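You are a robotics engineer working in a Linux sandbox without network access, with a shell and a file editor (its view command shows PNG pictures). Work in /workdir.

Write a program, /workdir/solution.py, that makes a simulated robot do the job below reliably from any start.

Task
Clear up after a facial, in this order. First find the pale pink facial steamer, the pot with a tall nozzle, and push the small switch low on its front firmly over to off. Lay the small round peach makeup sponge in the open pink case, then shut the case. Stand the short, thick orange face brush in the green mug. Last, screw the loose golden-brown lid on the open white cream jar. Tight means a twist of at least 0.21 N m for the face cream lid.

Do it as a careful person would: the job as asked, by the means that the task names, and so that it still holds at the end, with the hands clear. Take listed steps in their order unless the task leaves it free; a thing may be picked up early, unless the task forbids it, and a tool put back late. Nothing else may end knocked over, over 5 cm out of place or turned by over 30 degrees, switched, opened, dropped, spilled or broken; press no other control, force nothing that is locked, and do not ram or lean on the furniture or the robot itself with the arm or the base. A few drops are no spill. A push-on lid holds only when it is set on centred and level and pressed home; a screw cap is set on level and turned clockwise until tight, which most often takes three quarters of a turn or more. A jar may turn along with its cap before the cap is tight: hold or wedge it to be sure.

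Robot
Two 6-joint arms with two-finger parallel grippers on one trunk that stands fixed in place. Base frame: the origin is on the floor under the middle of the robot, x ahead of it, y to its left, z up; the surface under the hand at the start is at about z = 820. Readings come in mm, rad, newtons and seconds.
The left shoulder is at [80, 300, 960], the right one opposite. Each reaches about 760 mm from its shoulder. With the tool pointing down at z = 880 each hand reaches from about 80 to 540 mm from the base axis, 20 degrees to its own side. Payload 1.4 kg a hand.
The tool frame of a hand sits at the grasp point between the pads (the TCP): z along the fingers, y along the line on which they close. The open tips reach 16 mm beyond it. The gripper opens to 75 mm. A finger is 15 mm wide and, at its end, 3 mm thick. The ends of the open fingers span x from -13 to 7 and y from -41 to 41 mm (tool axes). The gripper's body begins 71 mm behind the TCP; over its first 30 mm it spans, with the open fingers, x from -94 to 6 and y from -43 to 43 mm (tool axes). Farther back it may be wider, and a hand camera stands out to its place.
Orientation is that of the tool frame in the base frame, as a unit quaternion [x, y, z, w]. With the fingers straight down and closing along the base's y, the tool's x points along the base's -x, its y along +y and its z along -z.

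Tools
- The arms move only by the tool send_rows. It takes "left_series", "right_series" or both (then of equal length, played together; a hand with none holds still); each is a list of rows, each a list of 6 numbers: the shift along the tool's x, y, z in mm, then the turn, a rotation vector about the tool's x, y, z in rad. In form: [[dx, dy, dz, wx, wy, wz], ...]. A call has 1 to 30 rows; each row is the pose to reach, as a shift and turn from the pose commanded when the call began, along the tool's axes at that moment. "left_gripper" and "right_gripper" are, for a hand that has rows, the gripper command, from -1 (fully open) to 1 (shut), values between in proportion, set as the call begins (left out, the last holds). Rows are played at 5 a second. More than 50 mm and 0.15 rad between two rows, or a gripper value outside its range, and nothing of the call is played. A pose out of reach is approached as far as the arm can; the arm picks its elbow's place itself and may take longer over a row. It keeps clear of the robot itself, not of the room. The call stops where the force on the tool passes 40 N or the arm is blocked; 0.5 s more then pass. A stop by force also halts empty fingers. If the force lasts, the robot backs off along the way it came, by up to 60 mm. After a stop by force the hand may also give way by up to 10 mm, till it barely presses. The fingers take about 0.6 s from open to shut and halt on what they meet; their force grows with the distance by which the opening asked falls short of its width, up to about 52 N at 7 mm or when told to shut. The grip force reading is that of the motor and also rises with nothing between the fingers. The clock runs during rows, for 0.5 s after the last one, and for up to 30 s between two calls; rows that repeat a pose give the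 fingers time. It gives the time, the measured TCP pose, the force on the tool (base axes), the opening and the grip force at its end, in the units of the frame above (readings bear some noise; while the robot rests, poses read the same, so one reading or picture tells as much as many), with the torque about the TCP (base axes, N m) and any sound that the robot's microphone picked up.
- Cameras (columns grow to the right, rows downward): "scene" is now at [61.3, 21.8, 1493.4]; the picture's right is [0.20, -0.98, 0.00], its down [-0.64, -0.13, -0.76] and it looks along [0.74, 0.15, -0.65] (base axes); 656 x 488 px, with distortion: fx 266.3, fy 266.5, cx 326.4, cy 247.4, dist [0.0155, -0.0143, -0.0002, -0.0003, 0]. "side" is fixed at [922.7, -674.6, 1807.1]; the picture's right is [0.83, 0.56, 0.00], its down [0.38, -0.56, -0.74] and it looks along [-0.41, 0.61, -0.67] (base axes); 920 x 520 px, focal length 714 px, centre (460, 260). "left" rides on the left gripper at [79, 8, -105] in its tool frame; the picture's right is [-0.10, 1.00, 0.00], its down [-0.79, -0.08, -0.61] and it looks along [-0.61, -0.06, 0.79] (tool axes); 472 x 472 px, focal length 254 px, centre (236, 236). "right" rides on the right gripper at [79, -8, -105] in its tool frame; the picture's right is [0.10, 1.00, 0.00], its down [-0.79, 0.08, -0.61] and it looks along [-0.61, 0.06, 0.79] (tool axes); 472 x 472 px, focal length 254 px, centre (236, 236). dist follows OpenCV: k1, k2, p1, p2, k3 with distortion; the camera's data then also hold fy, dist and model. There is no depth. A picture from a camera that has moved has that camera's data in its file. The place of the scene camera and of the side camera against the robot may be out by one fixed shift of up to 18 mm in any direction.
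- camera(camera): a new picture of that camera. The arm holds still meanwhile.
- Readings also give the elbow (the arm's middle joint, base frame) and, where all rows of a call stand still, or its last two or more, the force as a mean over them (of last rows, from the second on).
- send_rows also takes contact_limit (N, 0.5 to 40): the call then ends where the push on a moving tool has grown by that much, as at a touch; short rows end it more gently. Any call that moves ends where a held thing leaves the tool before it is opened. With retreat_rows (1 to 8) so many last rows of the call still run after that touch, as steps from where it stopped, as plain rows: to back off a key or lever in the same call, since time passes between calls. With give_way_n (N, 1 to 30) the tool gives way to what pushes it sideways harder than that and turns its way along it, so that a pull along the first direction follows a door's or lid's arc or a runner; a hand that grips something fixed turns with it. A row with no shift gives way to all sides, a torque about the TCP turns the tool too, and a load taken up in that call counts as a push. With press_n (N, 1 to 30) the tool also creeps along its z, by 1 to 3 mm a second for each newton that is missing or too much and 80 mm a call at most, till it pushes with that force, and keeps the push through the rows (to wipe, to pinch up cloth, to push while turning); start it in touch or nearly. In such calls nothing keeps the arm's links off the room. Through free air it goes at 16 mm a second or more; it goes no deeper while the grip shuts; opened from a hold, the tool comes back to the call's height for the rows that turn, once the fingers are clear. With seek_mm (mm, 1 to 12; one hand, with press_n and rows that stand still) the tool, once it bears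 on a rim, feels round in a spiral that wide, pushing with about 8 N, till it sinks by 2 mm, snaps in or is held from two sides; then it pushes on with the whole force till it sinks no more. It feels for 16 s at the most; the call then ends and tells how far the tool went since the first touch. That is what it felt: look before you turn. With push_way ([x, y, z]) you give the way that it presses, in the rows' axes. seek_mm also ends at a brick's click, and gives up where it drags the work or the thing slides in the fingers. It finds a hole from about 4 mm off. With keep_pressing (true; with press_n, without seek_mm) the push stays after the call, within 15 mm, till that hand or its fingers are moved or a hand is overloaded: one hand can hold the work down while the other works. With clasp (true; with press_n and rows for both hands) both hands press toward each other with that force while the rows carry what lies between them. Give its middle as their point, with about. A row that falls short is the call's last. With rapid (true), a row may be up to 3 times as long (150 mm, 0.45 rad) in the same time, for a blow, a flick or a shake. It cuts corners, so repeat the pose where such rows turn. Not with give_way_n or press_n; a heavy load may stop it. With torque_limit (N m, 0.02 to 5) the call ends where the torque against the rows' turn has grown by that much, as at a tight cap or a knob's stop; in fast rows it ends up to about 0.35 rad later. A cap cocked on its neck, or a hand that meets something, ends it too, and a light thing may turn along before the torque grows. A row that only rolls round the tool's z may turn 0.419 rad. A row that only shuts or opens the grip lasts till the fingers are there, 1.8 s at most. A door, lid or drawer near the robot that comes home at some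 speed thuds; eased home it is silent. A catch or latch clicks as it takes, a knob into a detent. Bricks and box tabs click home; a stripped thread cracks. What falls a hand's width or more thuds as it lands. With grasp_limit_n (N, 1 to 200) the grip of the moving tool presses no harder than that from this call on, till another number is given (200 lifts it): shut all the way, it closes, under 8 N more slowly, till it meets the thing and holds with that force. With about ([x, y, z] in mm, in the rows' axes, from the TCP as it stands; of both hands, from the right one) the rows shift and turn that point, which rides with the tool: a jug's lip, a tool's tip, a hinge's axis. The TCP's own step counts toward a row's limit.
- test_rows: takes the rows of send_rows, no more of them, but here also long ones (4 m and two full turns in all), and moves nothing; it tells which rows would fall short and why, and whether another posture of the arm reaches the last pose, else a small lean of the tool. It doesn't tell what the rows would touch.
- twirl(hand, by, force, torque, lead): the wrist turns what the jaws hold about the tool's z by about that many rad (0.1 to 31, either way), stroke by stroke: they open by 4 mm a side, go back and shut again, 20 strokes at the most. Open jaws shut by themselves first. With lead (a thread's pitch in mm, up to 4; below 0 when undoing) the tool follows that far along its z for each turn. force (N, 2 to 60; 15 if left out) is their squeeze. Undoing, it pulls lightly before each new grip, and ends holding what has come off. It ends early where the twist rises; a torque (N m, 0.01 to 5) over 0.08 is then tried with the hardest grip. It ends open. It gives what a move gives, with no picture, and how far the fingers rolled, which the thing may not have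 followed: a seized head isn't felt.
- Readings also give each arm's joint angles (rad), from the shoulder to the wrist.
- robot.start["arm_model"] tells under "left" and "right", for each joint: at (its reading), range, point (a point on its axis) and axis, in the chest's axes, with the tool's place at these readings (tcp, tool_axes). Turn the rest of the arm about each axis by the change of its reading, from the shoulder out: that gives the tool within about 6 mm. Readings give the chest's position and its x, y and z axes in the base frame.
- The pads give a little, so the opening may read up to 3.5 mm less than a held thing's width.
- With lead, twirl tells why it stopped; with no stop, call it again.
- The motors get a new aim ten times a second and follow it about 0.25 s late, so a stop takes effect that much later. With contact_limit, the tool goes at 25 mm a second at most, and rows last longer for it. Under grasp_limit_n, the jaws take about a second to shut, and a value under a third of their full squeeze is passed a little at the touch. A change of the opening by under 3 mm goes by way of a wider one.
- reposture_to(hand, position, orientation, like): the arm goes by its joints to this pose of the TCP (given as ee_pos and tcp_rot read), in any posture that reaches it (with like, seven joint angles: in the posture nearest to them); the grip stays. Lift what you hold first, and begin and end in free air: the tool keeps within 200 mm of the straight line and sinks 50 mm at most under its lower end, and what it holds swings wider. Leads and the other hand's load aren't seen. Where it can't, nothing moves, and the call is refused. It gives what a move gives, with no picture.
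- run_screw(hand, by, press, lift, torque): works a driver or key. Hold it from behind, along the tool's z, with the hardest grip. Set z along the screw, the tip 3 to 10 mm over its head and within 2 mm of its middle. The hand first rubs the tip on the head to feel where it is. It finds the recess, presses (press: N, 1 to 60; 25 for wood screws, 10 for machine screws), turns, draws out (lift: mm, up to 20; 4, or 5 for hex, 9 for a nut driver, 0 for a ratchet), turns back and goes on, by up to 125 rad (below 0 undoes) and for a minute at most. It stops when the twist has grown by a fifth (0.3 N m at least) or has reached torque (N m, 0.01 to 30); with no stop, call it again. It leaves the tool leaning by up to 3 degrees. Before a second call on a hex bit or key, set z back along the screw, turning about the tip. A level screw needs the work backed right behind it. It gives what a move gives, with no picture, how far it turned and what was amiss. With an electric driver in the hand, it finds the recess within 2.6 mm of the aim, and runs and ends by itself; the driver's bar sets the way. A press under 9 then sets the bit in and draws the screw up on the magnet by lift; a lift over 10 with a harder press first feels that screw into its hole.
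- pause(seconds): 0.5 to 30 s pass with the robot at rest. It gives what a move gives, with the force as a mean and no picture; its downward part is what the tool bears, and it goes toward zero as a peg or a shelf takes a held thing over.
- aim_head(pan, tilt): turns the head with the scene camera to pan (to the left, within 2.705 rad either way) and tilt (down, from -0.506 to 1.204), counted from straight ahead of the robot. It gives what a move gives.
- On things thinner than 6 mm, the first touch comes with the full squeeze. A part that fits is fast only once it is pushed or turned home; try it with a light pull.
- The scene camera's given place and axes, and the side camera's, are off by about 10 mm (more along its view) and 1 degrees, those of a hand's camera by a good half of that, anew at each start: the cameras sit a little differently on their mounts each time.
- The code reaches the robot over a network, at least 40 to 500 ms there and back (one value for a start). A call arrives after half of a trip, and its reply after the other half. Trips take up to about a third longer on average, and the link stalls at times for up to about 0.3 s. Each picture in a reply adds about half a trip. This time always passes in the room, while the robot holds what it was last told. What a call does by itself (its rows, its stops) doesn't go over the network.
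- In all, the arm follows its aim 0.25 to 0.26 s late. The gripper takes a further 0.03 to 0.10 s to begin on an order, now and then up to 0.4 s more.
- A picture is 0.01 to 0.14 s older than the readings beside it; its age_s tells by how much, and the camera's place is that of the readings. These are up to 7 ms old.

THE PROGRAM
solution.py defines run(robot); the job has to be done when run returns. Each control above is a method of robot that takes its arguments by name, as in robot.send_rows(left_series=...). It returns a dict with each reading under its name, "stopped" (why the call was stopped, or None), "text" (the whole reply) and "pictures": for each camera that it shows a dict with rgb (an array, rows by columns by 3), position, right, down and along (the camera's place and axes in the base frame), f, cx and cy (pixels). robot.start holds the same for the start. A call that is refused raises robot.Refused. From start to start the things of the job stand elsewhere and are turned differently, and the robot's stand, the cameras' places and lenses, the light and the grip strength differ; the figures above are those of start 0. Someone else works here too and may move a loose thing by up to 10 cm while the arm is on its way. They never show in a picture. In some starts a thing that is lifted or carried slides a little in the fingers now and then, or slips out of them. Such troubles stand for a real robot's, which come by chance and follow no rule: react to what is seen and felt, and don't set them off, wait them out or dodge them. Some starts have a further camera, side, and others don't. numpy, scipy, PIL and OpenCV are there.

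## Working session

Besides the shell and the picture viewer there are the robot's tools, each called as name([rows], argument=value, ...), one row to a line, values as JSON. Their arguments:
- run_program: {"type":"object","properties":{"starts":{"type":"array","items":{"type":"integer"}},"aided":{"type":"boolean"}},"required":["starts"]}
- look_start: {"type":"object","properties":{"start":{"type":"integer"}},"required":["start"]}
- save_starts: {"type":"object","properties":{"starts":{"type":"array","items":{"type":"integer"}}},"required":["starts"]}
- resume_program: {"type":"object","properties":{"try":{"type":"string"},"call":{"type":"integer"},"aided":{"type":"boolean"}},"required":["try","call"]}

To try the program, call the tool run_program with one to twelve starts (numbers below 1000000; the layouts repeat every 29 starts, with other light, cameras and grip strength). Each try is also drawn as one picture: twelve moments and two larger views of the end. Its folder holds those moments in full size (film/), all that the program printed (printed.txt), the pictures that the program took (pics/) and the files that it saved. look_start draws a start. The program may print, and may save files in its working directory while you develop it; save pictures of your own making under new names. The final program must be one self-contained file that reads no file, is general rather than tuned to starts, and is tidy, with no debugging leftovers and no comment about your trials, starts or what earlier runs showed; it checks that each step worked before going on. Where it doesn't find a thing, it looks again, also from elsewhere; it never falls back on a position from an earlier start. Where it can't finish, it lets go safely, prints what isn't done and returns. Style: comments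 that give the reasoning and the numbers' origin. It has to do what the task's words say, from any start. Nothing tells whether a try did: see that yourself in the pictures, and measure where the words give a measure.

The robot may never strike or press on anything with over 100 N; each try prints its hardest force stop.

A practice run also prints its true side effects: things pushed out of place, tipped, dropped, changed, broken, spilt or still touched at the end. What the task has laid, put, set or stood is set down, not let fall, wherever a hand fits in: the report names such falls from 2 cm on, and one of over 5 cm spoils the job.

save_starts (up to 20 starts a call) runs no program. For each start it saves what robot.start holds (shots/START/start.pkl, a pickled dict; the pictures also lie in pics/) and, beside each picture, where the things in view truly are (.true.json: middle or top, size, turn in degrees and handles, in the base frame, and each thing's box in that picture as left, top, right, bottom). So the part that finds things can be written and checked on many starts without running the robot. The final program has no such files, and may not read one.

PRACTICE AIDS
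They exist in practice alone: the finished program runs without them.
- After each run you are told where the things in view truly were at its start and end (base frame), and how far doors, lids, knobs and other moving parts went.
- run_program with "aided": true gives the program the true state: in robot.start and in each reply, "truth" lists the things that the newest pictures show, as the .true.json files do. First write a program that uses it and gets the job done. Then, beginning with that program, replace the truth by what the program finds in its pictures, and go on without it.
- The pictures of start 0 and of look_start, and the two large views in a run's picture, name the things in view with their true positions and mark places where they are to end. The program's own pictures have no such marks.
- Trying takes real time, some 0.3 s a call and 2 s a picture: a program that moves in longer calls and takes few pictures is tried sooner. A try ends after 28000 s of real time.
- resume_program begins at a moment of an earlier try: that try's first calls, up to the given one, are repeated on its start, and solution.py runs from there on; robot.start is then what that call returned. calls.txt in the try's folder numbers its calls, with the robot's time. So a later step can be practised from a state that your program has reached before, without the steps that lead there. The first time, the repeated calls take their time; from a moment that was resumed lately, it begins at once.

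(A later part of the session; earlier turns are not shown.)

```bash
cd /workdir && cat src/d_find.py src/e_belief.py
```

```text
# ------------------------------------------------------------------------------------------- matching outlines

LAYERED = ("jar", "switch")  # their first parts show against the later ones; other things show as one patch
# How far a fit may stray from its first guess.  Height and tilt are left some freedom because the camera's own
# pose is not yet exact.
FREEDOM = np.array([30, 30, 8, 0.03, 0.03, 0.3, 0.08])
FAR_EDGE = 790.0  # no hand gets at a loose thing farther ahead than this
NUDGE = np.array([0.1, 0.1, 0.1, 0.002, 0.002, 0.002, 0.002])


def hulls(view, name, pose):
    return [cv2.convexHull(view.project(part).astype(np.float32))[:, 0] for part in shape(name, pose)]


def silhouette(view, name, pose, corner, size):
    patch = np.zeros(size[::-1], np.float32)
    for index, hull in list(enumerate(hulls(view, name, pose)))[::-1]:
        paint(patch, hull - corner, float(name != "switch" or index > 0))  # the white rocker is a hole in its box
    return patch


class Sighting:
    """Points on a thing's expected outline, each with the nearest fitting edge in the picture."""

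    def __init__(self, view, name, pose, hidden, colour, reach):
        self.view, self.name, self.pose, self.overlap = view, name, pose, 0.0
        self.trace(hidden)
        self.weight = np.zeros(len(self.pixels))
        if len(self.pixels):
            self.snap(colour, reach)

    def trace(self, hidden):
        parts = [self.view.project(part).astype(np.float32) for part in shape(self.name, self.pose)]
        rings = [cv2.convexHull(part, returnPoints=False).ravel() for part in parts]
        first, rows = 0, []
        for index, (part, ring) in enumerate(zip(parts, rings)):
            side = part[np.roll(ring, -1)] - part[ring]
            run = np.append(0, np.cumsum(norm(side)))
            at = np.arange(0.5, run[-1], max(1.5, run[-1] / 90))
            k = np.searchsorted(run, at) - 1
            share = (at - run[k]) / (run[k + 1] - run[k])
            pixels = part[ring[k]] + share[:, None] * side[k]
            keep = self.view.shows(pixels, hidden)
            for other in range(index if self.name in LAYERED else len(parts)):
                if other != index:
                    hull = parts[other][rings[other]]
                    keep &= np.array([cv2.pointPolygonTest(hull, p.tolist(), True) < -0.7 for p in pixels], bool)
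            sign = np.full(len(k), -1 if self.name == "switch" and index == 0 else 1)
            outward = unit(side[k][:, ::-1] * [1, -1]) * sign[:, None]
            rows.append(np.column_stack([first + ring[k], first + np.roll(ring, -1)[k], share, pixels, outward])[keep])
            first += len(part)
        rows = np.vstack(rows)
        self.ends, self.share = rows[:, :2].astype(int), rows[:, 2:3]
        self.pixels, self.normals = rows[:, 3:5], rows[:, 5:]

    def snap(self, colour, reach):
        """Move each point along its normal to the sharpest edge that has the thing's colour on its inner side."""
        steps = np.arange(-reach - 3, reach + 3.1, 0.5)
        lines = self.pixels[:, None] + steps[:, None] * self.normals[:, None]
        aside = self.normals[:, None, ::-1] * [1, -1]
        profile = sum(sample(self.view.contrast, lines + k * aside) for k in (-1, 0, 1)) / 3
        slope = norm(profile[:, 6:-4] - profile[:, 4:-6])
        peak = (slope[:, 1:-1] >= slope[:, :-2]) & (slope[:, 1:-1] > slope[:, 2:])
        along = sample(colour, lines)
        inner, outer = (along[:, :-12] + along[:, 3:-9]) / 2, along[:, 12:]
        fits = inner if self.name == "jar" else np.clip(inner - outer, 0, 1)  # the jar is as grey as the counter
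        score = peak * slope[:, 1:-1] * fits * np.exp(-0.5 * (steps[6:-6] / reach) ** 2)
        rows, best = np.arange(len(score)), score.argmax(1)
        shift = steps[best + 6] + 0.5 * summit(*(slope[rows, best + k] for k in range(3)))
        self.pixels = self.pixels + shift[:, None] * self.normals
        self.weight = np.clip(score[rows, best] / 0.02 - 0.3, 0, 1)  # the counter's mottling stays under 0.01

    def points(self, pose):
        corners = np.vstack(shape(self.name, pose))
        return corners[self.ends[:, 0]] * (1 - self.share) + corners[self.ends[:, 1]] * self.share

    def misses(self, pose, eye=None):
        return ((self.view.project(self.points(pose), eye) - self.pixels) * self.normals).sum(-1)

    def slopes(self, pose, eye=None):
        base = self.misses(pose, eye)
        return np.column_stack([(self.misses(pose + d, eye) - base) / d.sum() for d in np.diag(NUDGE)])

    def trust(self, misses, scale=0.7):
        return self.weight / (1 + (misses / scale) ** 2) ** 2

    def settle(self, guess, freedom, scale):
        J = self.slopes(self.pose) * freedom
        for _ in range(3):
            misses = self.misses(self.pose)
            w = self.trust(misses, scale)
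            step = np.linalg.solve(J.T @ (J * w[:, None]) + np.eye(7),
                                   -J.T @ (w * misses) - (self.pose - guess) / freedom)
            self.pose = self.pose + step * freedom

    @property
    def support(self):
        """The share of the visible outline that lies on edges."""
        return (self.weight * (abs(self.misses(self.pose)) < 1.0)).mean() if len(self.weight) >= 12 else 0.0


def fit(view, name, guess, hidden, colour, freedom=FREEDOM):
    pose = guess
    for reach in (2, 2, 1.5) if name == "jar" else (7, 4, 2.5, 2):
        sighting = Sighting(view, name, pose, hidden, colour, reach)
        if sighting.weight.sum() < 8:
            return None
        sighting.settle(guess, freedom, reach / 2)
        pose = sighting.pose
    sighting.overlap = sighting.support if name == "jar" else slide(view, name, pose, hidden, colour, 0)[0]
    return sighting


def middle(name, pose):
    return place([0, 0, HEIGHT[name] / 2], pose)


def slide(view, name, pose, hidden, colour, reach):
    """Slide a thing's silhouette over the picture to where it best covers its colour: the overlap and the pose."""
    ring = np.vstack(hulls(view, name, pose))
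    corner = np.floor(ring.min(0)).astype(int) - 5
    size = np.ceil(ring.max(0)).astype(int) + 6 - corner
    if size.max() > 700:
        return 0.0, pose
    patch = silhouette(view, name, pose, corner, size)
    around = grown(patch, 4)
    window = tuple(map(int, size + 2 * reach))
    shift = np.float32([[1, 0, reach - corner[0]], [0, 1, reach - corner[1]]])
    seen = cv2.warpAffine((hidden == 0).astype(np.float32), shift, window)
    found = cv2.warpAffine(colour, shift, window) * seen
    both, expected, present = (cv2.matchTemplate(a, b, cv2.TM_CCORR) for a, b in
                               ((found, patch), (seen, patch), (found, around)))
    overlap = 2 * both / (np.maximum(expected, 0.3 * patch.sum()) + present + 5)
    row, column = np.unravel_index(overlap.argmax(), overlap.shape)
    centre = middle(name, pose)
    moved = pose.copy()
    moved[:3] += view.cast(view.project(centre) + [column - reach, row - reach], centre[2]) - centre
    return float(overlap.max()), moved


def patches(view, name, near, radius, colour):
    """Poses at which patches of a thing's colour and of about its size lie."""
    _, _, stats, centres = cv2.connectedComponentsWithStats((colour > 0.5).astype(np.uint8))
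    found = []
    for area, pixel in zip(stats[1:, cv2.CC_STAT_AREA], centres[1:]):
        if area < 25:
            continue
        pose, centre = near.copy(), np.vstack(shape(name, near)).mean(0)
        pose[:3] += view.cast(pixel, centre[2]) - centre
        if norm(pose[:2] - near[:2]) < radius:
            ratio = area / (1 + max(map(cv2.contourArea, hulls(view, name, pose))))
            if 0.15 < ratio < 8:
                found.append((abs(math.log(ratio)), pose))
    return [pose for _, pose in sorted(found, key=lambda item: item[0])[:12]]


def rims(view, near, radius, hidden, colour):
    """Poses at which the jar's outlines lie on edges: it has no colour to be found by."""
    gx, gy = (cv2.Sobel(view.contrast[..., 0], cv2.CV_32F, *d) / 8 * (hidden == 0) for d in ((1, 0), (0, 1)))
    slope, found = np.dstack([gx, gy]), []
    tile = 50.0  # within this much the outline keeps its form
    count = math.ceil(radius / tile - 0.5)
    for offset in np.column_stack(grid(*[np.arange(-count, count + 1) * tile] * 2)):
        pose = near + np.append(offset, np.zeros(5))
        shown = view.shows(view.project(middle("jar", pose)), view.blind * 0)
        if norm(offset) > radius + tile / 2 or not shown or not plausible(view, "jar", pose):
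            continue
        outline = Sighting(view, "jar", pose, view.blind * 0, colour, 1)
        if len(outline.ends) < 20:
            continue
        step = np.clip(norm(pose[:3] - view.eye[0]) / view.focal[0], 1.0, 2.5)
        shifts = np.column_stack(grid(*[np.arange(-tile / 2, tile / 2, step)] * 2, [0.0]))
        pixels, normals = view.project(outline.points(pose)[::2] + shifts[:, None]), outline.normals[::2]
        g = sample(slope, pixels)
        across, along = abs((g * normals).sum(-1)), abs((g * normals[:, ::-1] * [1, -1]).sum(-1))
        score = np.clip((across - 1.5 * along) / 0.02, -0.3, 1).mean(1)
        score *= sample(colour, pixels - 3 * normals).mean(1) ** 2
        for _ in range(3):  # its nested rings also match one another
            best = shifts[score.argmax()]
            found.append((score.max(), pose + np.append(best, np.zeros(4))))
            score[norm(shifts - best) < 3] = 0
    return [pose for _, pose in sorted(found, key=lambda item: -item[0])[:5]]


def attitudes(name, pose):
    """The ways in which a thing can have come to rest at a place."""
    turns = np.arange(0, 360, 15) * DEG
    if name == "case":
        return [np.array([*pose[:5], turn, pose[6]]) for turn in turns]
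    if name == "brush":
        centre = middle(name, pose)
        return [standing(*centre[:2])] + [
            np.array([*(centre - heading(turn) * HEIGHT[name] / 2)[:2], TABLE + 15.5, 0, 92 * DEG, turn, 0])
            for turn in turns]
    return [pose]


def plausible(view, name, pose):
    """Whether a thing can be at a pose: a loose one lies within reach, the switch sits on the pale pink pot."""
    if name != "switch":
        return pose[0] < FAR_EDGE
    pot = np.zeros_like(view.blind)
    paint(pot, cv2.convexHull(view.project(place(POT, pose)).astype(np.float32))[:, 0])
    pot = pot > view.blind
    return view.colour("pot")[pot].sum() > 0.2 * pot.sum()


def merit(sighting):
    """From 0 to 2.  A lying brush can look like a standing one, which is the likelier."""
    return sighting.overlap + sighting.support - 0.1 * lying(sighting.pose) if sighting else 0.0


def find(view, name, near, radius, hidden, turned=False, freedom=FREEDOM, support=0.4):
    """The best sighting of a thing within a radius of a pose, or None.  With `turned` any attitude is tried."""
    colour = view.colour(name) * (hidden == 0)
    if name == "jar":
        guesses = rims(view, near, radius, hidden, colour)
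    else:
        seeds = [near] + patches(view, name, near, radius, colour)
        seeds = [pose for seed in seeds for pose in (attitudes(name, seed) if turned else [seed])]
        slid = sorted((slide(view, name, pose, hidden, colour, 25) for pose in seeds), key=lambda item: -item[0])
        slid = [(overlap, pose) for overlap, pose in slid if overlap > 0.4 and plausible(view, name, pose)]
        best = slid[:4 if turned else 2] + [item for item in slid if not lying(item[1])][:1]
        guesses = [pose for overlap, pose in best if overlap > slid[0][0] - 0.1]
    sightings = [fit(view, name, guess, hidden, colour, freedom) for guess in guesses]
    sightings = [s for s in sightings if s and s.overlap > 0.55 and s.support > support
                 and norm((middle(name, s.pose) - middle(name, near))[:2]) < radius]
    return max(sightings, key=merit, default=None)


def counter_edge(view, eye):
    """How far ahead the counter begins: where the picture, followed toward the robot, first turns darker."""
    x, y = np.meshgrid(np.arange(480, 200, -3), np.arange(-100, 450, 10))
    profile = np.median(sample(view.light, view.project(np.stack([x, y, np.full(x.shape, TABLE)], -1), eye)), axis=0)
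    return x[0, 4 + np.argmax(profile[4:] < 0.92 * profile[:-4])]


# The outline of one finger as its camera sees it, in the tool frame with the jaws shut; fitted to pictures.
FINGER = np.array([[5, 31, -66], [7, 6.6, -12.5], [7, 1.5, 16], [7, 0, 16], [-4, 0, 15], [-41, 0, -30], [-80, 0, -66]])
PALM = np.array([[12, -90, -59], [12, 90, -59], [50, 90, -110], [50, -90, -110]])


def finger(width, side):
    return (FINGER + [0, width / 2, 0]) * [1, side, 1]


def fingertip(view, mount, width, side):
    """Where a fingertip is in the picture, to within 30 px of where the mount puts it; None if it is unclear."""
    outline = view.project(finger(width, side), mount)
    corner = np.round(outline[2]).astype(int) - [14, 8]
    fine = np.ones((128, 116), np.float32)
    paint(fine, (outline - corner + 0.5) * 4 - 0.5, 0)
    template = blur(cv2.resize(fine, (29, 32), interpolation=cv2.INTER_AREA), 0.9)
    x, y = corner - 30
    light = view.rgb[y:y + 92, x:x + 89].max(-1)
    match = cv2.matchTemplate(np.minimum(light, np.median(light[:60])), template, cv2.TM_CCOEFF_NORMED)
    row, column = np.add(np.unravel_index(match[1:-1, 1:-1].argmax(), (59, 59)), 1)
    shift = [column + summit(*match[row, column - 1:column + 2]), row + summit(*match[row - 1:row + 2, column])]
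    return outline[2] + shift - 30 if match[row, column] > 0.93 else None
# ------------------------------------------------------------------------------------------------------ belief

ON_COUNTER = np.array([40, 40, 0.4, 0.004, 0.004, 0.5, 0.03])  # the spread of a pose that was just found
SHOVED = np.array([60, 60, 0, 0, 0, 0.6, 0])  # what another person's hand can do to it


class Belief:
    """A Kalman filter over named blocks of numbers: the things' poses and the errors of arms and cameras."""

    def __init__(self):
        self.slots, self.mean, self.covariance = {}, np.zeros(0), np.zeros((0, 0))

    def __contains__(self, name):
        return name in self.slots

    def __getitem__(self, name):
        return self.mean[self.slots[name]]

    def spread(self, name):
        return np.sqrt(np.diag(self.covariance)[self.slots[name]])

    def put(self, name, value, spread):
        if name not in self:
            self.slots[name] = len(self.mean) + np.arange(len(value))
            self.mean, self.covariance = np.pad(self.mean, (0, len(value))), np.pad(self.covariance, (0, len(value)))
        self.fade(name, 0, spread)
        self.mean[self.slots[name]] = value

    def fade(self, name, keep, spread):
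        """Shrink a block toward zero by the factor `keep`, and add fresh uncertainty."""
        slot, factor = self.slots[name], np.ones(len(self.mean))
        factor[slot] = keep
        self.mean, self.covariance = self.mean * factor, self.covariance * np.outer(factor, factor)
        self.covariance[slot, slot] += np.square(spread) + 1e-12

    def solve(self, slopes, misses, loose=()):
        """Weigh misses of unit variance against the belief: the new mean and covariance, and the surprise."""
        root = np.linalg.cholesky(self.covariance + 1e-12 * np.eye(len(self.mean)))
        for name in loose:
            root = np.hstack([root, np.eye(len(root))[:, self.slots[name]] * SHOVED])
        A = slopes @ root
        inverse = np.linalg.inv(np.eye(A.shape[1]) + A.T @ A)
        z = -inverse @ A.T @ misses
        return self.mean + root @ z, root @ inverse @ root.T, z @ z + norm(misses + A @ z) ** 2

    def measure(self, name, misses_of):
        """Learn from misses (in units of their noise) that depend on one block alone."""
        value, misses = self[name], misses_of(self[name])
        slopes = np.zeros((len(misses), len(self.mean)))
        slopes[:, self.slots[name]] = np.column_stack([misses_of(value + d) - misses
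                                                       for d in 1e-4 * np.eye(len(value))]) / 1e-4
        self.mean, self.covariance, _ = self.solve(slopes, misses)

    def linearise(self, at, camera, eye_of, sightings):
        errors = at[self.slots[camera]]
        eye, others = eye_of(errors), [eye_of(errors + d) for d in 1e-4 * np.eye(len(errors))]
        rows = []
        for s in sightings:
            pose = at[self.slots[s.name]]
            points, misses, slopes = s.points(pose), s.misses(pose, eye), np.zeros((len(s.pixels), len(at)))
            pixels = np.array([s.view.project(points, other) for other in others]) - s.view.project(points, eye)
            slopes[:, self.slots[camera]] = (pixels * s.normals).sum(-1).T / 1e-4
            slopes[:, self.slots[s.name]] = s.slopes(pose, eye)
            # Neighbouring edge points err together: an outline counts as ten points, each good to 0.3 px and
            # 0.3 mm, and as a whole it may look 0.3 px too fat or thin.
            noise = math.hypot(0.3, 0.3 * s.view.focal[0] / norm(points.mean(0) - eye[0]))
            weight = s.trust(s.misses(s.pose))
            weight = np.sqrt(weight * min(1, 10 / weight.sum())) / noise
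            row = np.column_stack([slopes, misses + slopes @ (self.mean - at)]) * weight[:, None]
            share = 1 - 1 / math.sqrt(1 + (0.3 * norm(weight)) ** 2)
            rows.append(row - share * np.outer(unit(weight), unit(weight) @ row))
        rows = np.vstack(rows)
        return rows[:, :-1], rows[:, -1]

    def absorb(self, camera, eye_of, sightings, sure):
        """Learn from one picture's sightings, and return those that were believed.

        One that does not agree with the rest means that its thing was moved, if it is among the `sure` ones.
        """
        if not sightings:
            return []
        at, moved = self.mean.copy(), []
        for s in sightings:
            at[self.slots[s.name]] = s.pose
        system = self.linearise(at, camera, eye_of, sightings)
        while len(moved) < len(sightings):
            surprise, name = min((self.solve(*system, moved + [s.name])[2], s.name)
                                 for s in sightings if s.name not in moved)
            if self.solve(*system, moved)[2] - surprise < 20:  # chance gives about 3
                break
            if name not in sure:
                return self.absorb(camera, eye_of, [s for s in sightings if s.name != name], sure)
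            moved.append(name)
        system = self.linearise(self.solve(*system, moved)[0], camera, eye_of, sightings)
        self.mean, self.covariance, _ = self.solve(*system, moved)
        return sightings
```

```bash
cd /workdir && cat src/f_arm.py src/g_room.py
```

```text
# -------------------------------------------------------------------------------------------------------- arms

# An arm's errors: each joint's fixed offset, each joint's play, the give of three joints under the arm's weight,
# a shift of the whole arm, and the shift and turn of the camera on its mount.
OFFSET, PLAY, GIVE, SHIFT, MOUNT = slice(0, 6), slice(6, 12), slice(12, 15), slice(15, 18), slice(18, 24)
PLAY_SPREAD = np.array([0.1, 0.1, 0.1, 0.2, 0.25, 0.3]) * DEG
ARM_SPREAD = np.concatenate([np.array([1, 1, 1, 2, 2, 2]) * DEG, PLAY_SPREAD, [0.5 * DEG] * 3, [2] * 3, [5] * 3,
                             [0.5 * DEG] * 3])
# Each joint is a spring to its aim, with dry friction that grows with its load.  The springs (N m a radian) were
# measured by pressing on the counter, the lead that an aim needs to move its joint by small steps to and fro.
STIFFNESS = np.array([80.0, 80, 80, 10, 10, 10])
STICTION, LOAD_STICTION = np.array([0.14, 0.07, 0.1, 0.1, 0.18, 0.18]) * DEG, np.array([0.45, 0.18, 0.28]) * DEG
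BLOCKED = np.array([12.7, 12.7, 12.7, 2.1, 2.1, 2.1])  # N m; at a tenth more the robot ends a call as blocked
TIP = np.array([0.0, 0.0, 16.0])


class Arm:
    """One arm.  Its callers speak of true poses; readings and commands are converted here."""

    def __init__(self, robot, side, belief):
        self.robot, self.side, self.belief = robot, side, belief
        self.chain = Chain(robot.start["arm_model"][side], np.array(robot.start["chest position"]))
        self.heard, self.sag, self.surveyed, self.adrift = "", np.zeros(6), set(), False
        self.read(robot.start)
        position, axes = camera_pose(robot.start["pictures"][side])
        self.mount = self.reading[1].T @ (position - self.reading[0]), self.reading[1].T @ axes
        self.aim, self.q_at_picture, self.tips_seen, self.tints, self.held = self.q, self.q, 0, [], None
        belief.put(side, np.zeros(len(ARM_SPREAD)), ARM_SPREAD)

    def read(self, reply):
        self.reading = (np.array(reply[self.side + "_ee_pos"], float),
                        Rotation.from_quat(reply[self.side + "_tcp_rot"]).as_matrix())
        self.q = self.chain.solve(*self.reading)[0]
        self.width, self.force = reply[self.side + "_width"], np.array(reply[self.side + "_wrist_force"])
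        self.torque, self.joints = np.array(reply[self.side + "_ft_torque"]), reply[self.side + "_joint angles"]
        self.heard += str(reply.get("heard") or "")

    @staticmethod
    def levers(q):
        """How hard the arm's weight bears on the shoulder, the elbow and the wrist's pitch."""
        upper, fore, hand = math.cos(q[1]), math.cos(q[1] - q[2]), math.sin(q[1] - q[2] - q[3])
        return np.array([upper + 0.6 * fore + 0.3 * hand, fore + 0.5 * hand, hand])

    def bias(self, q, errors):
        """True joint angles less read ones."""
        return errors[OFFSET] + errors[PLAY] + np.pad(errors[GIVE] * self.levers(q), (1, 2))

    def friction(self, q):
        return STICTION + np.pad(LOAD_STICTION * abs(self.levers(q)), (1, 2))

    def angles(self):
        return self.q + self.bias(self.q, self.belief[self.side])

    def pose(self, errors=None):
        errors = self.belief[self.side] if errors is None else errors
        p, R = self.chain.pose(self.q + self.bias(self.q, errors))
        return p + errors[SHIFT], R

    def mounted(self, errors):
        return self.mount[0] + errors[MOUNT][:3], rot(errors[MOUNT][3:]) @ self.mount[1]

    def eye(self, errors, pose=None):
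        (p, R), (position, axes) = pose or self.pose(errors), self.mounted(errors)
        return p + R @ position, R @ axes

    def view(self, reply=None):
        """A picture from the hand's camera.  The first ones with open jaws also tell how the camera is mounted."""
        view = View((reply or self.robot.camera(camera=self.side))["pictures"][self.side])
        keep = np.ones(len(ARM_SPREAD))
        keep[PLAY] = np.exp(-0.1 - abs(self.q - self.q_at_picture) / 0.3)  # play changes as a joint travels
        self.belief.fade(self.side, keep, ARM_SPREAD * np.sqrt(1 - keep ** 2))
        self.q_at_picture = self.q
        if self.tips_seen < 3 and self.width > 70:
            tips = [fingertip(view, self.mounted(self.belief[self.side]), self.width, side) for side in (-1, 1)]
            if all(tip is not None for tip in tips):
                model = [finger(self.width, side)[2] for side in (-1, 1)]
                self.belief.measure(self.side, lambda e: (view.project(model, self.mounted(e)) - tips).ravel() / 0.8)
                self.tips_seen += 1
        errors = self.belief[self.side]
        for outline in (finger(self.width, -1), finger(self.width, 1), PALM):
            paint(view.blind, view.project(outline, self.mounted(errors)))
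        view.blind, view.eye = grown(view.blind, 4 if self.tips_seen else 15), self.eye(errors)
        view.balance(self.tints)
        return view

    def reaches(self, p, R):
        """Which poses the arm can take, with enough to spare for the arm's errors and its sag."""
        q, spare = self.chain.solve(p, R)
        return (spare > 4) & (self.chain.slack(q) > 3 * DEG)

    def play(self, poses, width=None, push=None, at=TIP):
        """Move through true poses, a row each.

        Each joint's aim leads by its friction.  With `push` it leads also by as much as bends the joint's spring
        till the tool's point `at` exerts that force (one vector, or one for each row).
        """
        errors, aims = self.belief[self.side], []
        goals = [self.chain.solve(p - errors[SHIFT], R)[0] for p, R in poses]
        goals = [q - self.bias(q, errors) for q in goals]
        if push is None:
            last, lead = self.q, np.clip((self.aim - self.q - self.sag) / self.friction(self.q), -1, 1)
        else:
            last, lead = goals[0], np.zeros(6)
        for goal, force in zip(goals, np.broadcast_to(0.0 if push is None else push, (len(goals), 3))):
            moves = abs(goal - last) > 0.06 * DEG
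            last, lead = np.where(moves, goal, last), np.where(moves, np.sign(goal - last), lead)
            torques = self.chain.torques(goal, at, force)
            torques /= max(1, (abs(torques) / BLOCKED).max())
            aims.append(goal + self.sag * (push is None) + lead * self.friction(goal) + torques / STIFFNESS)
        self.send(aims + aims[-1:] * 2, width)  # two rows at rest let the arm catch up before it is read
        if push is None:  # what friction does not explain is sag, and the next move makes it good
            gap, band = self.aim - self.q, self.friction(self.q)
            self.sag = np.clip(np.clip(0.7 * self.sag, gap - band, gap + band), -0.8 * DEG, 0.8 * DEG)

    def send(self, aims, width=None, **options):
        """Send joint aims as rows, which count from the last aim."""
        if width is not None:
            options[self.side + "_gripper"] = float(np.clip(1 - width / 37.5, -1, 1))
        rows = [self.aim]
        for aim in np.clip(aims, *(self.chain.limits + [0.5 * DEG, -0.5 * DEG]).T):
            p, R = self.chain.pose(np.linspace(rows[-1], aim, 9))
            count = math.ceil(max(8 * strides(p, R, 44, 0.13).max(), 1))  # a row may have 50 mm and 0.15 rad
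            rows += list(np.linspace(rows[-1], aim, count + 1)[1:])
        for first in range(0, len(rows) - 1, 24):  # 24 rows turn by under half a turn
            p, R = self.chain.pose(rows[first:first + 25])
            series = np.hstack([(p[1:] - p[0]) @ R[0], rotvec(R[0].T @ R[1:])]).tolist()
            reply = self.robot.send_rows(**{self.side + "_series": series}, **options)
            self.read(reply)
            mishap = reply["stopped"] or ("out of reach" in reply["text"] and "the hand could not get there")
            self.aim, self.adrift = (self.q, True) if mishap else (rows[first + len(series)], self.adrift)
            if self.held and (self.width < self.held.least or "left the tool" in str(mishap)):
                name, self.held = self.held.name, None
                raise Lost(name)
            if mishap:
                raise Trouble(mishap)

    def rebase(self):
        """After a stop the aim that rows count from is only roughly known; a move to a given pose makes it exact."""
        if self.adrift:
            p, R = self.chain.pose(self.aim)
            self.read(self.robot.reposture_to(hand=self.side, position=p.tolist(), like=self.joints,
                                              orientation=Rotation.from_matrix(R).as_quat().tolist()))
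            self.adrift = False

    def line(self, p, R=None, step=20.0, **options):
        self.play(between(self.pose(), (p, self.pose()[1] if R is None else R), step), **options)

    def shift(self, by, **options):
        self.line(self.pose()[0] + by, **options)

    def settle(self, p, R, tolerance=1.0, step=12.0):
        """Go straight to a pose and correct till the readings agree; friction leaves a move 2 to 8 mm short."""
        for tries in range(5):
            self.line(p, R, step)
            now, axes = self.pose()
            if norm(now - p) < tolerance and norm(rotvec(axes @ R.T)) < tolerance * DEG:
                break
            if tries and norm(now - p) > 12:
                raise Trouble("the hand met something")

    def jaws(self, width, **options):
        self.send([self.aim] * 4, width, **options)

    def follow(self, corners, pace=1.0, **options):
        """Move through joint angles, starting and ending gently."""
        q = polyline(corners, 0.01)
        p, R = self.chain.pose(q)
        rows = np.append(0, np.cumsum(strides(p, R, 36, 0.11))) / pace
        count = math.ceil(rows[-1]) + 3
        speed = np.minimum(1, np.minimum(np.arange(count) + 1, count - np.arange(count)) / 3)
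        picked = np.minimum(np.searchsorted(rows, np.cumsum(speed) / speed.sum() * rows[-1]), len(q) - 1)
        self.play(list(zip(p[picked] + self.belief[self.side][SHIFT], R[picked])), **options)


def strides(p, R, length, angle):
    """The steps between successive poses, in units of a length or an angle, whichever gives more."""
    return np.maximum(norm(np.diff(p, axis=0)) / length, norm(rotvec(R[1:] @ R[:-1].transpose(0, 2, 1))) / angle)


def between(start, end, step):
    """Evenly spaced poses from one (left out) to another."""
    (p0, R0), (p, R) = start, end
    turn = rotvec(R @ R0.T)
    count = math.ceil(max(norm(p - p0) / step, norm(turn) / 0.1, 1))
    return [(p0 + t * (p - p0), rot(t * turn) @ R0) for t in np.arange(1, count + 1) / count]


def polyline(corners, step):
    legs = [np.linspace(a, b, math.ceil(abs(b - a).max() / step) + 1, endpoint=False)
            for a, b in zip(corners, corners[1:])]
    return np.vstack(legs + [corners[-1]])
# --------------------------------------------------------------------------------------------------- clearance

def hand_points(width):
    """Points (x, y, z, radius) in the tool frame that cover the fingers, the gripper's body and its camera."""
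    rows = []
    for z in (16, 11, 5, -2, -10, -19, -28, -38, -48, -58, -66):
        back = np.interp(z, [-60, -47, -35, -20, 0, 16], [-94, -88, -57, -41, -23, -8])
        thick = np.interp(z, [-66, -12, 16], [31, 7, 2.5])
        across = np.linspace(back, 7, math.ceil((7 - back) / (6 if z > -15 else 14)) + 1)
        rows += [[x, side * (width / 2 + thick), z, 0] for x in across for side in (-1, 1)]
        rows += [[x, side * (width / 2 + thick / 3), z, 0] for x in (back, 7) for side in (-1, 1) if z < -15]
    rows += [[x, y, z, 10] for x in np.linspace(-84, -2, 6) for y in np.linspace(-37, 37, 5) for z in (-70, -90)]
    rows += [[-44, 0, z, 36] for z in (-115, -140, -166)]
    rows += [[x, 0, -120, 10] for x in (5, 25, 45, 65)] + [[87, 0, -114, 27]]
    return np.array(rows, float)


class Solid:
    """An upright prism with rounded corners, hollow if it has a wall."""

    def __init__(self, foot, axes, half, corner, height, wall=None):
        self.foot, self.axes, self.half, self.corner = foot, axes, np.array(half, float), corner
        self.height, self.wall = height, wall

    def distance(self, points):
        local = (points - self.foot) @ self.axes
        q = abs(local[..., :2]) - self.half + self.corner
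        side = norm(np.maximum(q, 0)) + np.minimum(q.max(-1), 0) - self.corner
        if self.wall:
            side = abs(side + self.wall / 2) - self.wall / 2
        above = abs(local[..., 2] - self.height / 2) - self.height / 2
        return np.hypot(np.maximum(side, 0), np.maximum(above, 0)) + np.minimum(np.maximum(side, above), 0)


def solids(name, pose):
    axes = attitude(pose)

    def post(radius, low, high, x=0.0, y=0.0, wall=None):
        return Solid(place([x, y, low], pose), axes, [radius] * 2, radius, high - low, wall)

    if name == "case":
        lid_axes = axes @ rot([-pose[6], 0, 0])
        return [Solid(pose[:3], axes, [CASE_L, CASE_W], 16, CASE_H, 3),
                Solid(place(swung([0, -1.5, 36], pose[6]), pose), lid_axes, [CASE_L, CASE_W + 1.5], 16, 4.5)]
    if name == "mug":  # the handle, 35 mm deep and lower than the rim, may point any way
        return [post(MUG_R, 0, MUG_H, wall=4), post(MUG_R + 35, 0, MUG_H - 12, wall=38)]
    if name == "brush":
        return [post(15.5, 0, 55), post(10.6, 55, 118)]
    if name == "switch":  # its box, the pot, and the nozzle behind that with its overhanging spout
        return [Solid(place([17, -5, 0], pose), axes, [14, 30], 4, 29),
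                post(58, 0, 115, 82, -5), post(30, 0, 260, 150, -5), post(45, 190, 260, 125, -5)]
    # A lid reaches down to the counter, for the jar that may be under it.
    return [post({"sponge": SPONGE_R, "lid": LID_R, "jar": JAR_R}[name], min(TABLE - pose[2], 0), HEIGHT[name])]


def gaps(arm, p, R, width, obstacles, load=None, floor=TABLE):
    """For each tool pose, how far arm, hand and load stay from the counter and from each obstacle."""
    cloud = hand_points(width) if load is None else np.vstack([hand_points(width), load])
    _, _, elbow, joint, _ = arm.chain.links(arm.chain.solve(p, R)[0])
    forearm = np.stack([joint + t * (elbow - joint) for t in (0, 0.15, 0.3, 0.5)], 1)
    points = np.concatenate([p[:, None] + cloud[:, :3] @ R.transpose(0, 2, 1), forearm], 1)
    radius = np.append(cloud[:, 3], [48, 42, 38, 38])
    table = np.full((len(p), 1 + len(obstacles)), 100.0)
    table[:, 0] = (points[..., 2] - floor - radius).min(1)
    for column, solid in enumerate(obstacles, 1):
        near = norm(p[:, :2] - solid.foot[:2]) < 380
        if near.any():
            table[near, column] = (solid.distance(points[near]) - radius).min(1)
    return table


def clearance(*args, **options):
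    return gaps(*args, **options).min(1)


def orientations(leans, tilts=(0,), spacing=10):
    """Tool axes for every azimuth: leaned about the closing line, with that line tilted out of level."""
    azimuth, lean, tilt = (a * DEG for a in grid(np.arange(0, 360, spacing), leans, tilts))
    return about_z(azimuth) @ rot(np.outer(tilt, [1, 0, 0])) @ tool_axes(0.0, lean), lean, tilt


def strain(arm, p, R):
    """A cost for postures near the end of the reach or near a joint's stop."""
    q, spare = arm.chain.solve(p, R)
    return np.exp(-np.maximum(spare, 0) / 8) + np.exp(-np.maximum(arm.chain.slack(q), 0) / (8 * DEG)) \
        + 0.15 * (q[..., 4] ** 2 + 0.3 * q[..., 5] ** 2)


def cramped(gap, least, ample):
    """A cost for a gap: endless below the least, none from the ample one on."""
    return np.where(gap < least, np.inf, 3 * np.clip((ample - gap) / (ample - least), 0, 1) ** 2)


def cheapest(cost, extra, batch=24):
    """The least of cost + extra(indices), and its index.  `extra` is slow and never negative."""
    order, best = np.argsort(cost), (np.inf, 0)
    for first in range(0, len(order), batch):
        chunk = order[first:first + batch]
        chunk = chunk[cost[chunk] < best[0]]
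        if not len(chunk):
            break
        total = cost[chunk] + extra(chunk)
        best = min(best, (total.min(), chunk[total.argmin()]))
    return best


class Plan:
    """A tool pose at a thing, and the straight way out of it."""

    def __init__(self, cost=np.inf, arm=None, p=None, R=None, out=None):
        self.cost, self.arm, self.p, self.R, self.out = cost, arm, p, R, out
        self.spot = None  # what the pose hung on when it was planned
        self.sequel = None  # what the step does from there on


def plan_contact(arm, p, R, out, cost, width, obstacles, least=2.0, ample=12.0, floor=TABLE - 8, target=None):
    """The cheapest of some contact poses that the arm reaches, enters with room to spare, and sees on its way in.

    The counter is taken as lower than it is, since fingertips are meant to come near it.
    """
    reachable = arm.reaches(p, R) & arm.reaches(p + out, R)
    cost = np.where(reachable, cost + strain(arm, p, R) + 0.5 * strain(arm, p + out, R), np.inf)

    def tightness(k):
        gap = clearance(arm, p[k], R[k], width, obstacles, floor=floor)
        for share in (0.25, 0.5, 0.75, 1):
            free = np.flatnonzero(gap >= least)
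            gap[free] = np.minimum(gap[free], clearance(arm, (p[k] + share * out[k])[free], R[k][free], width,
                                                        obstacles, floor=floor))
        # A thing does not hide itself, but a look into the case can be barred by its lid, 40 mm from its middle.
        seen, own = (p[k], 45) if target is None else (target, 25)
        eye = p[k] + out[k] + R[k] @ arm.mount[0]
        sight = eye + np.linspace(0.15, 0.8, 8)[:, None, None] * (seen - eye)
        free = np.min([np.full(len(k), 20)] + [solid.distance(sight).min(0) for solid in obstacles
                                              if norm((solid.foot - seen)[..., :2]).min() > own], axis=0)
        return cramped(gap, least, ample) + 3 * np.clip(1 - free / 20, 0, 1)

    total, k = cheapest(cost, tightness)
    return Plan(total, arm, p[k], R[k], out[k]) if total < np.inf else Plan()
```

```bash
cd /workdir && cat src/h_bench.py src/i_hands.py
```

```text
# ------------------------------------------------------------------------------------------- the place of work

OPEN = 75.0
SCENE_SPREAD = np.array([10, 10, 14, 1.2 * DEG, 1.2 * DEG, 1.2 * DEG])  # from the brief
HELD_FREEDOM = np.array([6, 6, 6, 0.06, 0.06, 0.06, 0.001])
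Hold = namedtuple("Hold", "height pad width squeeze least most")
THINGS = ("switch", "sponge", "case", "brush", "mug", "lid", "jar")
# For each thing that is carried: the height on it at which it is gripped, the point of the pads (tool x, y, z)
# that is put there, the jaws' opening on the way in, their squeeze, and the openings that mean a hold.
HOLDS = {
    "sponge": Hold(15.0, [0, 0, 7], 72, 3, 12, 56),
    "brush": Hold(98.0, [-4, 0, 2], 50, 25, 10, 33),
    "lid": Hold(7.0, [-1, 0, 11.5], OPEN, 35, 53, 63),
}


class Grip:
    """A thing in the hand.  Its pose is kept as if the hand were still at `frame`, where it took the thing."""

    def __init__(self, name, pose, frame):
        self.name, self.pose, self.frame, self.least = name, pose, frame, HOLDS[name].least

    def in_tool(self, points):
        return (points - self.frame[0]) @ self.frame[1]

    def point(self, height):
        return self.in_tool(place([0, 0, height], self.pose))

    def axis(self):
        return attitude(self.pose)[:, 2] @ self.frame[1]

    def refit(self, pose, eye):
        """Take a new fit.  The squashed sponge fools it in size and tilt, so for that only a sideways slide counts."""
        if self.name == "sponge":
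            was = middle("sponge", self.pose)
            slid, ray = middle("sponge", pose) - was, unit(was - eye)
            slid -= ray * (slid @ ray)
            pose = self.pose + np.append(slid * (norm(slid) > 3), np.zeros(4))
        self.pose = pose

    def cloud(self):
        points = self.in_tool(np.vstack(shape(self.name, self.pose))[::5])
        return np.column_stack([points, np.zeros(len(points))])


class Bench:
    """The two arms and what is known of the things."""

    def __init__(self, robot):
        self.robot, self.belief = robot, Belief()
        self.arms = [Arm(robot, side, self.belief) for side in ("left", "right")]
        self.belief.put("scene", np.zeros(6), SCENE_SPREAD)
        self.known = set()  # things that stand on the counter by themselves, at a place that is known
        self.put_away, self.parked = set(), set()
        self.view, self.seen = None, set()  # the last picture, and what was found in it
        self.tries, self.front, self.jar_home, self.twist = 0, None, [], 0.0

    def __getitem__(self, name):
        return self.belief[name]

    def obstacles(self, *but):
        return [solid for name in self.known - set(but) for solid in solids(name, self[name])]

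    # Looking

    def cover(self, view, name):
        """The pixels in which a thing can't show, for the gripper or a nearer thing."""
        def depth(thing):
            return norm(middle(thing, self[thing]) - view.eye[0])

        mask = np.zeros_like(view.blind)
        for other in self.known - {name}:
            ahead = ((np.vstack(shape(other, self[other])) - view.eye[0]) @ view.eye[1][:, 2]).min() > 10
            if name in self.known and ahead and depth(other) < depth(name):
                for hull in hulls(view, other, self[other]):
                    paint(mask, hull)
        return grown(mask, 2) | view.blind

    def spot(self, view, name, wanted):
        """A sighting of a thing at its known place, or as far from it as someone may have shoved it."""
        hidden = self.cover(view, name)
        shown = view.shows(view.project(np.vstack(shape(name, self[name]))), hidden).mean()
        sighting = find(view, name, self[name], 45, hidden) if shown > 0.25 else None
        if (wanted or shown > 0.8) and merit(sighting) < 1.5:
            other = find(view, name, self[name], 150, hidden, turned=wanted, support=0.6)
            if merit(other) > merit(sighting) + 0.1:
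                sighting = other
                if norm(other.pose[3:6] - self[name][3:6]) > 0.6:
                    self.enter(name, other.pose)
        return sighting

    def learn(self, view, camera, eye_of, wanted, lost):
        """Match a picture against all that should show in it.  Returns the names of the things that were seen.

        `lost` things are looked for everywhere, and with each failed try a poorer match will do.
        """
        sightings = [self.spot(view, name, name in wanted) for name in sorted(self.known)]
        for name in lost:
            hinge = self[name][6] if name in self.belief else {"case": 100 * DEG, "switch": 9 * DEG}.get(name, 0)
            near = np.array([520, 180, self.resting(name), 0, 0, 0, hinge])
            sightings.append(find(view, name, near, 520, view.blind, turned=True, support=0.7 - 0.05 * self.tries))
            if sightings[-1]:
                self.enter(name, sightings[-1].pose)
        sightings = [s for s in sightings if s]
        sure = {s.name for s in sightings if s.name in wanted or merit(s) > 1.6}
        sightings = self.belief.absorb(camera, eye_of, sightings, sure)
        view.eye, self.view = eye_of(self[camera]), view
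        return {s.name for s in sightings}

    def resting(self, name):
        """The height on which a thing stands."""
        return TABLE + SUNK * (name == "lid" and "jar" in self.put_away)

    def enter(self, name, pose):
        """Take note of a thing that has been found."""
        down = lying(pose)
        self.belief.put(name, [*pose[:2], self.resting(name) + 15.5 * down, 0, 92 * DEG * down, *pose[5:]],
                        ON_COUNTER + np.array([0, 0, 3, 0, 0.05, 0, 0]) * down)
        self.known.add(name)

    def overview(self, lost=()):
        """Look with the head's camera, the arms out of its way."""
        for arm in self.arms:
            self.park(arm)
        view = View(self.robot.camera(camera="scene")["pictures"]["scene"])
        position, axes = view.eye

        def eye_of(errors):
            return position + errors[:3], axes @ rot(errors[3:])

        view.eye = eye_of(self["scene"])
        view.balance([])
        self.front = lambda: counter_edge(view, eye_of(self["scene"]))  # it gains from what is learnt later
        return self.learn(view, "scene", eye_of, (), lost)

    def look(self, arm, *wanted, lost=()):
        """Look with a hand's camera.  A held thing is measured too, and counts as seen only if it is still there."""
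        view, seen, grip = arm.view(), set(), arm.held
        if grip:
            view.eye = arm.eye(self[arm.side], grip.frame)
            # The pads keep it centred and square to their closing line; it can slide and swing between them.
            sighting = find(view, grip.name, grip.pose, 40, view.blind, freedom=HELD_FREEDOM)
            if sighting:
                seen = {grip.name}
                grip.refit(sighting.pose, view.eye[0])
            mask = np.zeros_like(view.blind)
            for hull in hulls(view, grip.name, grip.pose):
                paint(mask, hull)
            view.blind, view.eye = view.blind | grown(mask, 3), arm.eye(self[arm.side])
        self.seen = seen | self.learn(view, arm.side, arm.eye, wanted, lost)
        arm.surveyed |= {name for name in self.seen - seen if norm(self[name][:3] - view.eye[0]) < 360}
        return self.seen

    # Moving about

    def posture(self, arm, swing, radius=300.0, height=1030.0):
        """A raised posture, drawn in, with the arm's plane swung away from straight ahead to its own side."""
        azimuth = math.copysign(swing, arm.chain.foot[1])
        return np.append((arm.chain.foot + radius * heading(azimuth))[:2], height), tool_axes(azimuth, 12 * DEG)

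    def park(self, arm):
        if arm not in self.parked:
            self.travel(arm, *self.posture(arm, 0))
            arm.follow([arm.angles(), arm.chain.solve(*self.posture(arm, 85 * DEG, 255))[0]])
            self.parked.add(arm)

    def travel(self, arm, p, R, width=None):
        """Go to a pose by the lowest way that keeps clear of the things.  Only one arm is out at a time."""
        if arm in self.parked:
            for other in self.arms:
                self.park(other)
            arm.follow([arm.angles(), arm.chain.solve(*self.posture(arm, 0))[0]])
            self.parked.remove(arm)
        load, obstacles = arm.held and arm.held.cloud(), self.obstacles()

        def room(q):  # the counter counts as 35 mm higher, for low clutter that isn't looked for
            return gaps(arm, *arm.chain.pose(q), max(arm.width, width or 0), obstacles, load, TABLE + 35)

        def raised(p, R):
            inward = unit((arm.chain.foot - p) * [1, 1, 0])
            for height in (0, 35, 70, 110, 160):
                spots = p + height * (UP + np.outer([0, 0.3, 0.6, 1, 1.5], inward))
                reached = arm.reaches(spots, np.tile(R, (len(spots), 1, 1))) | (height == 0)
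                if reached.any():
                    yield height, arm.chain.solve(spots[reached.argmax()], R)[0]

        ups, downs = list(raised(*arm.pose())), list(raised(p, R))
        start, end = ups[0][1], downs[0][1]
        first, last = room(np.array([start, end])) - 3
        ways = sorted(((h0 + h1, [start, a, b, end]) for h0, a in ups for h1, b in downs), key=lambda way: way[0])
        for demand in (1.0, 0.5, 0.2):
            for _, corners in ways:
                q = polyline(corners, 0.04)
                track = arm.chain.pose(q)[0][:, None]
                # 30 mm of room are asked for, but less near the ends, which may lie close to things.
                need = np.minimum(first + 0.25 * norm(track - track[0]), last + 0.25 * norm(track - p))
                if (room(q) >= np.minimum(need, demand * np.minimum(need, 30))).all():
                    return arm.follow(corners, (0.7 if arm.held else 1.0) * (0.5 + demand / 2), width=width)
        raise Trouble("there is no clear way for the hand")

    def inspect(self, point, distance=130.0, arms=None):
        """Bring a hand to where its camera looks down on a point, and return that arm."""
        leans, rolls, spans = grid(np.arange(-10, 61, 10) * DEG, np.arange(-90, 91, 30) * DEG, [0, 40, 80])
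        plans = []
        for arm in arms or self.arms:
            R = tool_axes(math.atan2(*(point - arm.chain.foot)[1::-1]), leans, rolls)
            cost = 2 * leans ** 2 + 0.3 * rolls ** 2 + spans / 60 + 0.7 * (arm in self.parked)
            least = 20 if arm.surveyed else 45  # an arm that has seen nothing yet may be 25 mm off its readings
            plans.append(plan_contact(arm, point - (distance + spans[:, None]) * R[:, :, 2], R, np.zeros((len(R), 3)),
                                      cost, OPEN, self.obstacles(), least, least + 20, target=point))
        plan = min(plans, key=lambda plan: plan.cost)
        if plan.cost == np.inf:
            raise Trouble("there is no place to look from")
        self.travel(plan.arm, plan.p, plan.R, None if plan.arm.held else OPEN)
        return plan.arm

    def survey(self, arm, *names):
        """Look from above at those things that an arm has not yet seen from near by."""
        for name in names:
            if name in self.known and name not in arm.surveyed:
                if name not in self.look(self.inspect(self[name][:3], 170, [arm]), name):
                    raise Lost(name)
                arm.surveyed.add(name)

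    def search(self, *names):
        """Look for those things whose places are not known, also from elsewhere.  Returns what is still missing."""
        def missing():
            return [name for name in names if name not in self.known]

        for pan, tilt in ((0.3, 0.9), (0.0, 0.75)):
            if missing():
                self.robot.aim_head(pan=pan, tilt=tilt)
                self.belief.fade("scene", 0.7, 0.7 * SCENE_SPREAD)  # part of its error turns with the head
                self.overview(lost=[name for name in THINGS if name not in self.known | self.put_away])
        for x, y in ((520, 200), (480, 420), (660, 200), (500, 0), (400, 200), (620, 400), (620, -30), (480, -200)):
            if missing():
                self.look(self.inspect(np.array([x, y, TABLE]), 200), lost=missing())
        return missing()

    def need(self, *names):
        for name in self.search(*names):
            raise Lost(name)
# ------------------------------------------------------------------------------------- approaching and carrying

def anchor(bench, arm, name, R):
    """What a contact with a thing hangs on: that thing's place, less the place of what is in the hand."""
    return middle(name, bench[name]) - (R @ arm.held.point(0) if arm.held else 0)


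def aimed(bench, plan, name):
    """A plan's contact point, kept with its thing as the pictures correct that thing's place."""
    return plan.p + anchor(bench, plan.arm, name, plan.R) - plan.spot


def approach(bench, name, planner, width=None, stops=(1.0, 0.45)):
    """Bring a hand up to a thing by stages, looking at each, and plan anew if the thing has been moved."""
    for _ in range(6):
        plan = planner()
        if plan.cost == np.inf:
            raise Trouble(f"there is no way to get a hand at the {name}")
        if name not in plan.arm.surveyed:
            bench.survey(plan.arm, name)
            continue
        arm, turn, axis = plan.arm, bench[name][5], plan.arm.held and plan.arm.held.axis()
        plan.spot = anchor(bench, arm, name, plan.R)
        bench.travel(arm, plan.p + plan.out, plan.R, width)
        for stage, share in enumerate(stops):
            if stage:
                arm.settle(aimed(bench, plan, name) + share * plan.out, plan.R, 2.0)
            before = aimed(bench, plan, name)
            if name not in bench.look(arm, name):
                arm.line(plan.p + plan.out, plan.R)
                bench.look(bench.inspect(middle(name, bench[name])), name)
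                if name not in bench.seen:
                    raise Lost(name)
                break
            turned = name == "case" and abs(bench[name][5] - turn) > 6 * DEG
            swung = arm.held and norm(arm.held.axis() - axis) > 7 * DEG
            if norm(aimed(bench, plan, name) - before) > (6 if stage else 15) or turned or swung:
                arm.line(plan.p + plan.out, plan.R)
                bench.look(arm, name)  # someone may still have been pushing it
                break
        else:
            return plan
    raise Trouble(f"the {name} does not keep still")


def plan_pick(bench, name, choices, follow_up):
    """The best grip on a thing among some orientations, counting what `follow_up` says it costs to put it down."""
    hold, pose = HOLDS[name], bench[name]
    (R, lean, tilt), pad = choices, hold.pad
    if lying(pose):  # a lying brush is taken across its length
        square = abs(R[:, :, 1] @ attitude(pose)[:, 2]) < 0.1
        R, lean, tilt, pad = R[square], lean[square], tilt[square], [0, 0, 9]
    p = place([0, 0, hold.height], pose) - R @ pad + np.outer(25 * abs(tilt), UP)  # the lower finger needs room
    out = 60 * unit(UP * 0.5 - R[:, :, 2])
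    # Grips that hold the thing alike differ only in how easy they are to reach.
    alike = np.column_stack([np.round(R[:, :, 0] @ attitude(pose)[:, 2] * 4) * lying(pose), lean, tilt])
    plans = [plan_contact(arm, p[k], R[k], out[k], 0.3 * (arm in bench.parked) + 5 * abs(tilt[k]), hold.width,
                          bench.obstacles(name), least=3, ample=20, floor=TABLE - 18)
             for arm in bench.arms for k in ((alike == kind).all(1) for kind in np.unique(alike, axis=0))]
    total, k = cheapest(np.array([plan.cost for plan in plans]), batch=1, extra=lambda ks: [
        follow_up(bench, plans[k].arm, Grip(name, pose, (plans[k].p, plans[k].R))).cost for k in ks])
    plans[k].cost = total
    return plans[k]


def take(bench, name, planner, squeeze=None):
    """Close a hand on a thing where it stands."""
    hold = HOLDS[name]
    plan = approach(bench, name, planner, hold.width)
    arm = plan.arm
    arm.settle(aimed(bench, plan, name) + 0.15 * plan.out, plan.R, 1.5)
    arm.settle(aimed(bench, plan, name), plan.R)
    arm.jaws(0, grasp_limit_n=squeeze or hold.squeeze)
    if not hold.least < arm.width < hold.most:
        raise Lost(name)
    pose, (p, R) = bench[name], arm.pose()
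    pose[:3] -= R[:, 1] * ((place([0, 0, hold.height], pose) - p) @ R[:, 1])  # the jaws centre it
    arm.held = Grip(name, pose, (p, R))
    bench.known.remove(name)
    return plan


def pick(bench, name, choices, follow_up):
    plan = take(bench, name, lambda: plan_pick(bench, name, choices, follow_up))
    plan.arm.shift(0.4 * plan.out + 5 * UP, step=8)
    return plan.arm


def release(arm, width, way):
    """Open the jaws and draw the hand off.  Returns where the thing was left."""
    grip, (p, R), arm.held = arm.held, arm.pose(), None
    arm.jaws(width)
    arm.shift(way, step=8)
    return p + R @ grip.point(0)


def uprights(grip, R, allowed):
    """Of some tool axes, those that hold a thing within an angle of upright or nearly; the latter are righted."""
    axis = R @ grip.axis()
    tilt = np.arccos(np.clip(axis[:, 2], -1, 1))
    excess = np.maximum(tilt - allowed, 0)
    keep = excess < 6 * DEG
    return (rot(unit(np.cross(axis, UP)) * excess[:, None]) @ R)[keep], (tilt - excess)[keep]


def plan_set_down(bench, arm, grip, wish):
    """The free place on the counter nearest to a wish where a held thing can be left, much as it was found."""
    spots = np.column_stack(grid(np.arange(bench.front() + 90, 620, 30), np.arange(-180, 400, 30), [TABLE + 15]))
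    obstacles = bench.obstacles(grip.name)
    room = np.min([solid.distance(spots) for solid in obstacles] + [np.full(len(spots), 200)], axis=0)
    cost = norm(spots[:, :2] - wish[:2]) / 100 + cramped(room, 50, 130)
    righting = np.cross(attitude(grip.pose)[:, 2], UP) * (not lying(grip.pose))  # it may have swung in the fingers
    R = about_z(np.arange(0, 360, 15) * DEG) @ rot(righting) @ grip.frame[1]
    k, j = grid(np.argsort(cost)[:12], np.arange(len(R)))
    p = spots[k] - R[j] @ grip.point(HEIGHT[grip.name] / 2)
    p[:, 2] = TABLE - (grip.cloud()[:, :3] @ R[0, 2]).min()
    return plan_contact(arm, p, R[j], 50 * unit(UP - R[j][:, :, 2]), cost[k], OPEN, obstacles, 3, 20, TABLE - 18)


def set_down(bench, arm, wish):
    name, plan = arm.held.name, plan_set_down(bench, arm, arm.held, wish)
    if plan.cost == np.inf:
        raise Trouble(f"there is no place to set the {name} down")
    bench.travel(arm, plan.p + plan.out, plan.R)
    arm.line(plan.p + 0.15 * plan.out, plan.R, 12)
    arm.line(plan.p - 2 * UP, plan.R, 4)
    bench.enter(name, standing(*release(arm, HOLDS[name].width, plan.out)[:2]))
    if name not in bench.look(arm, name):
        bench.known.remove(name)
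```

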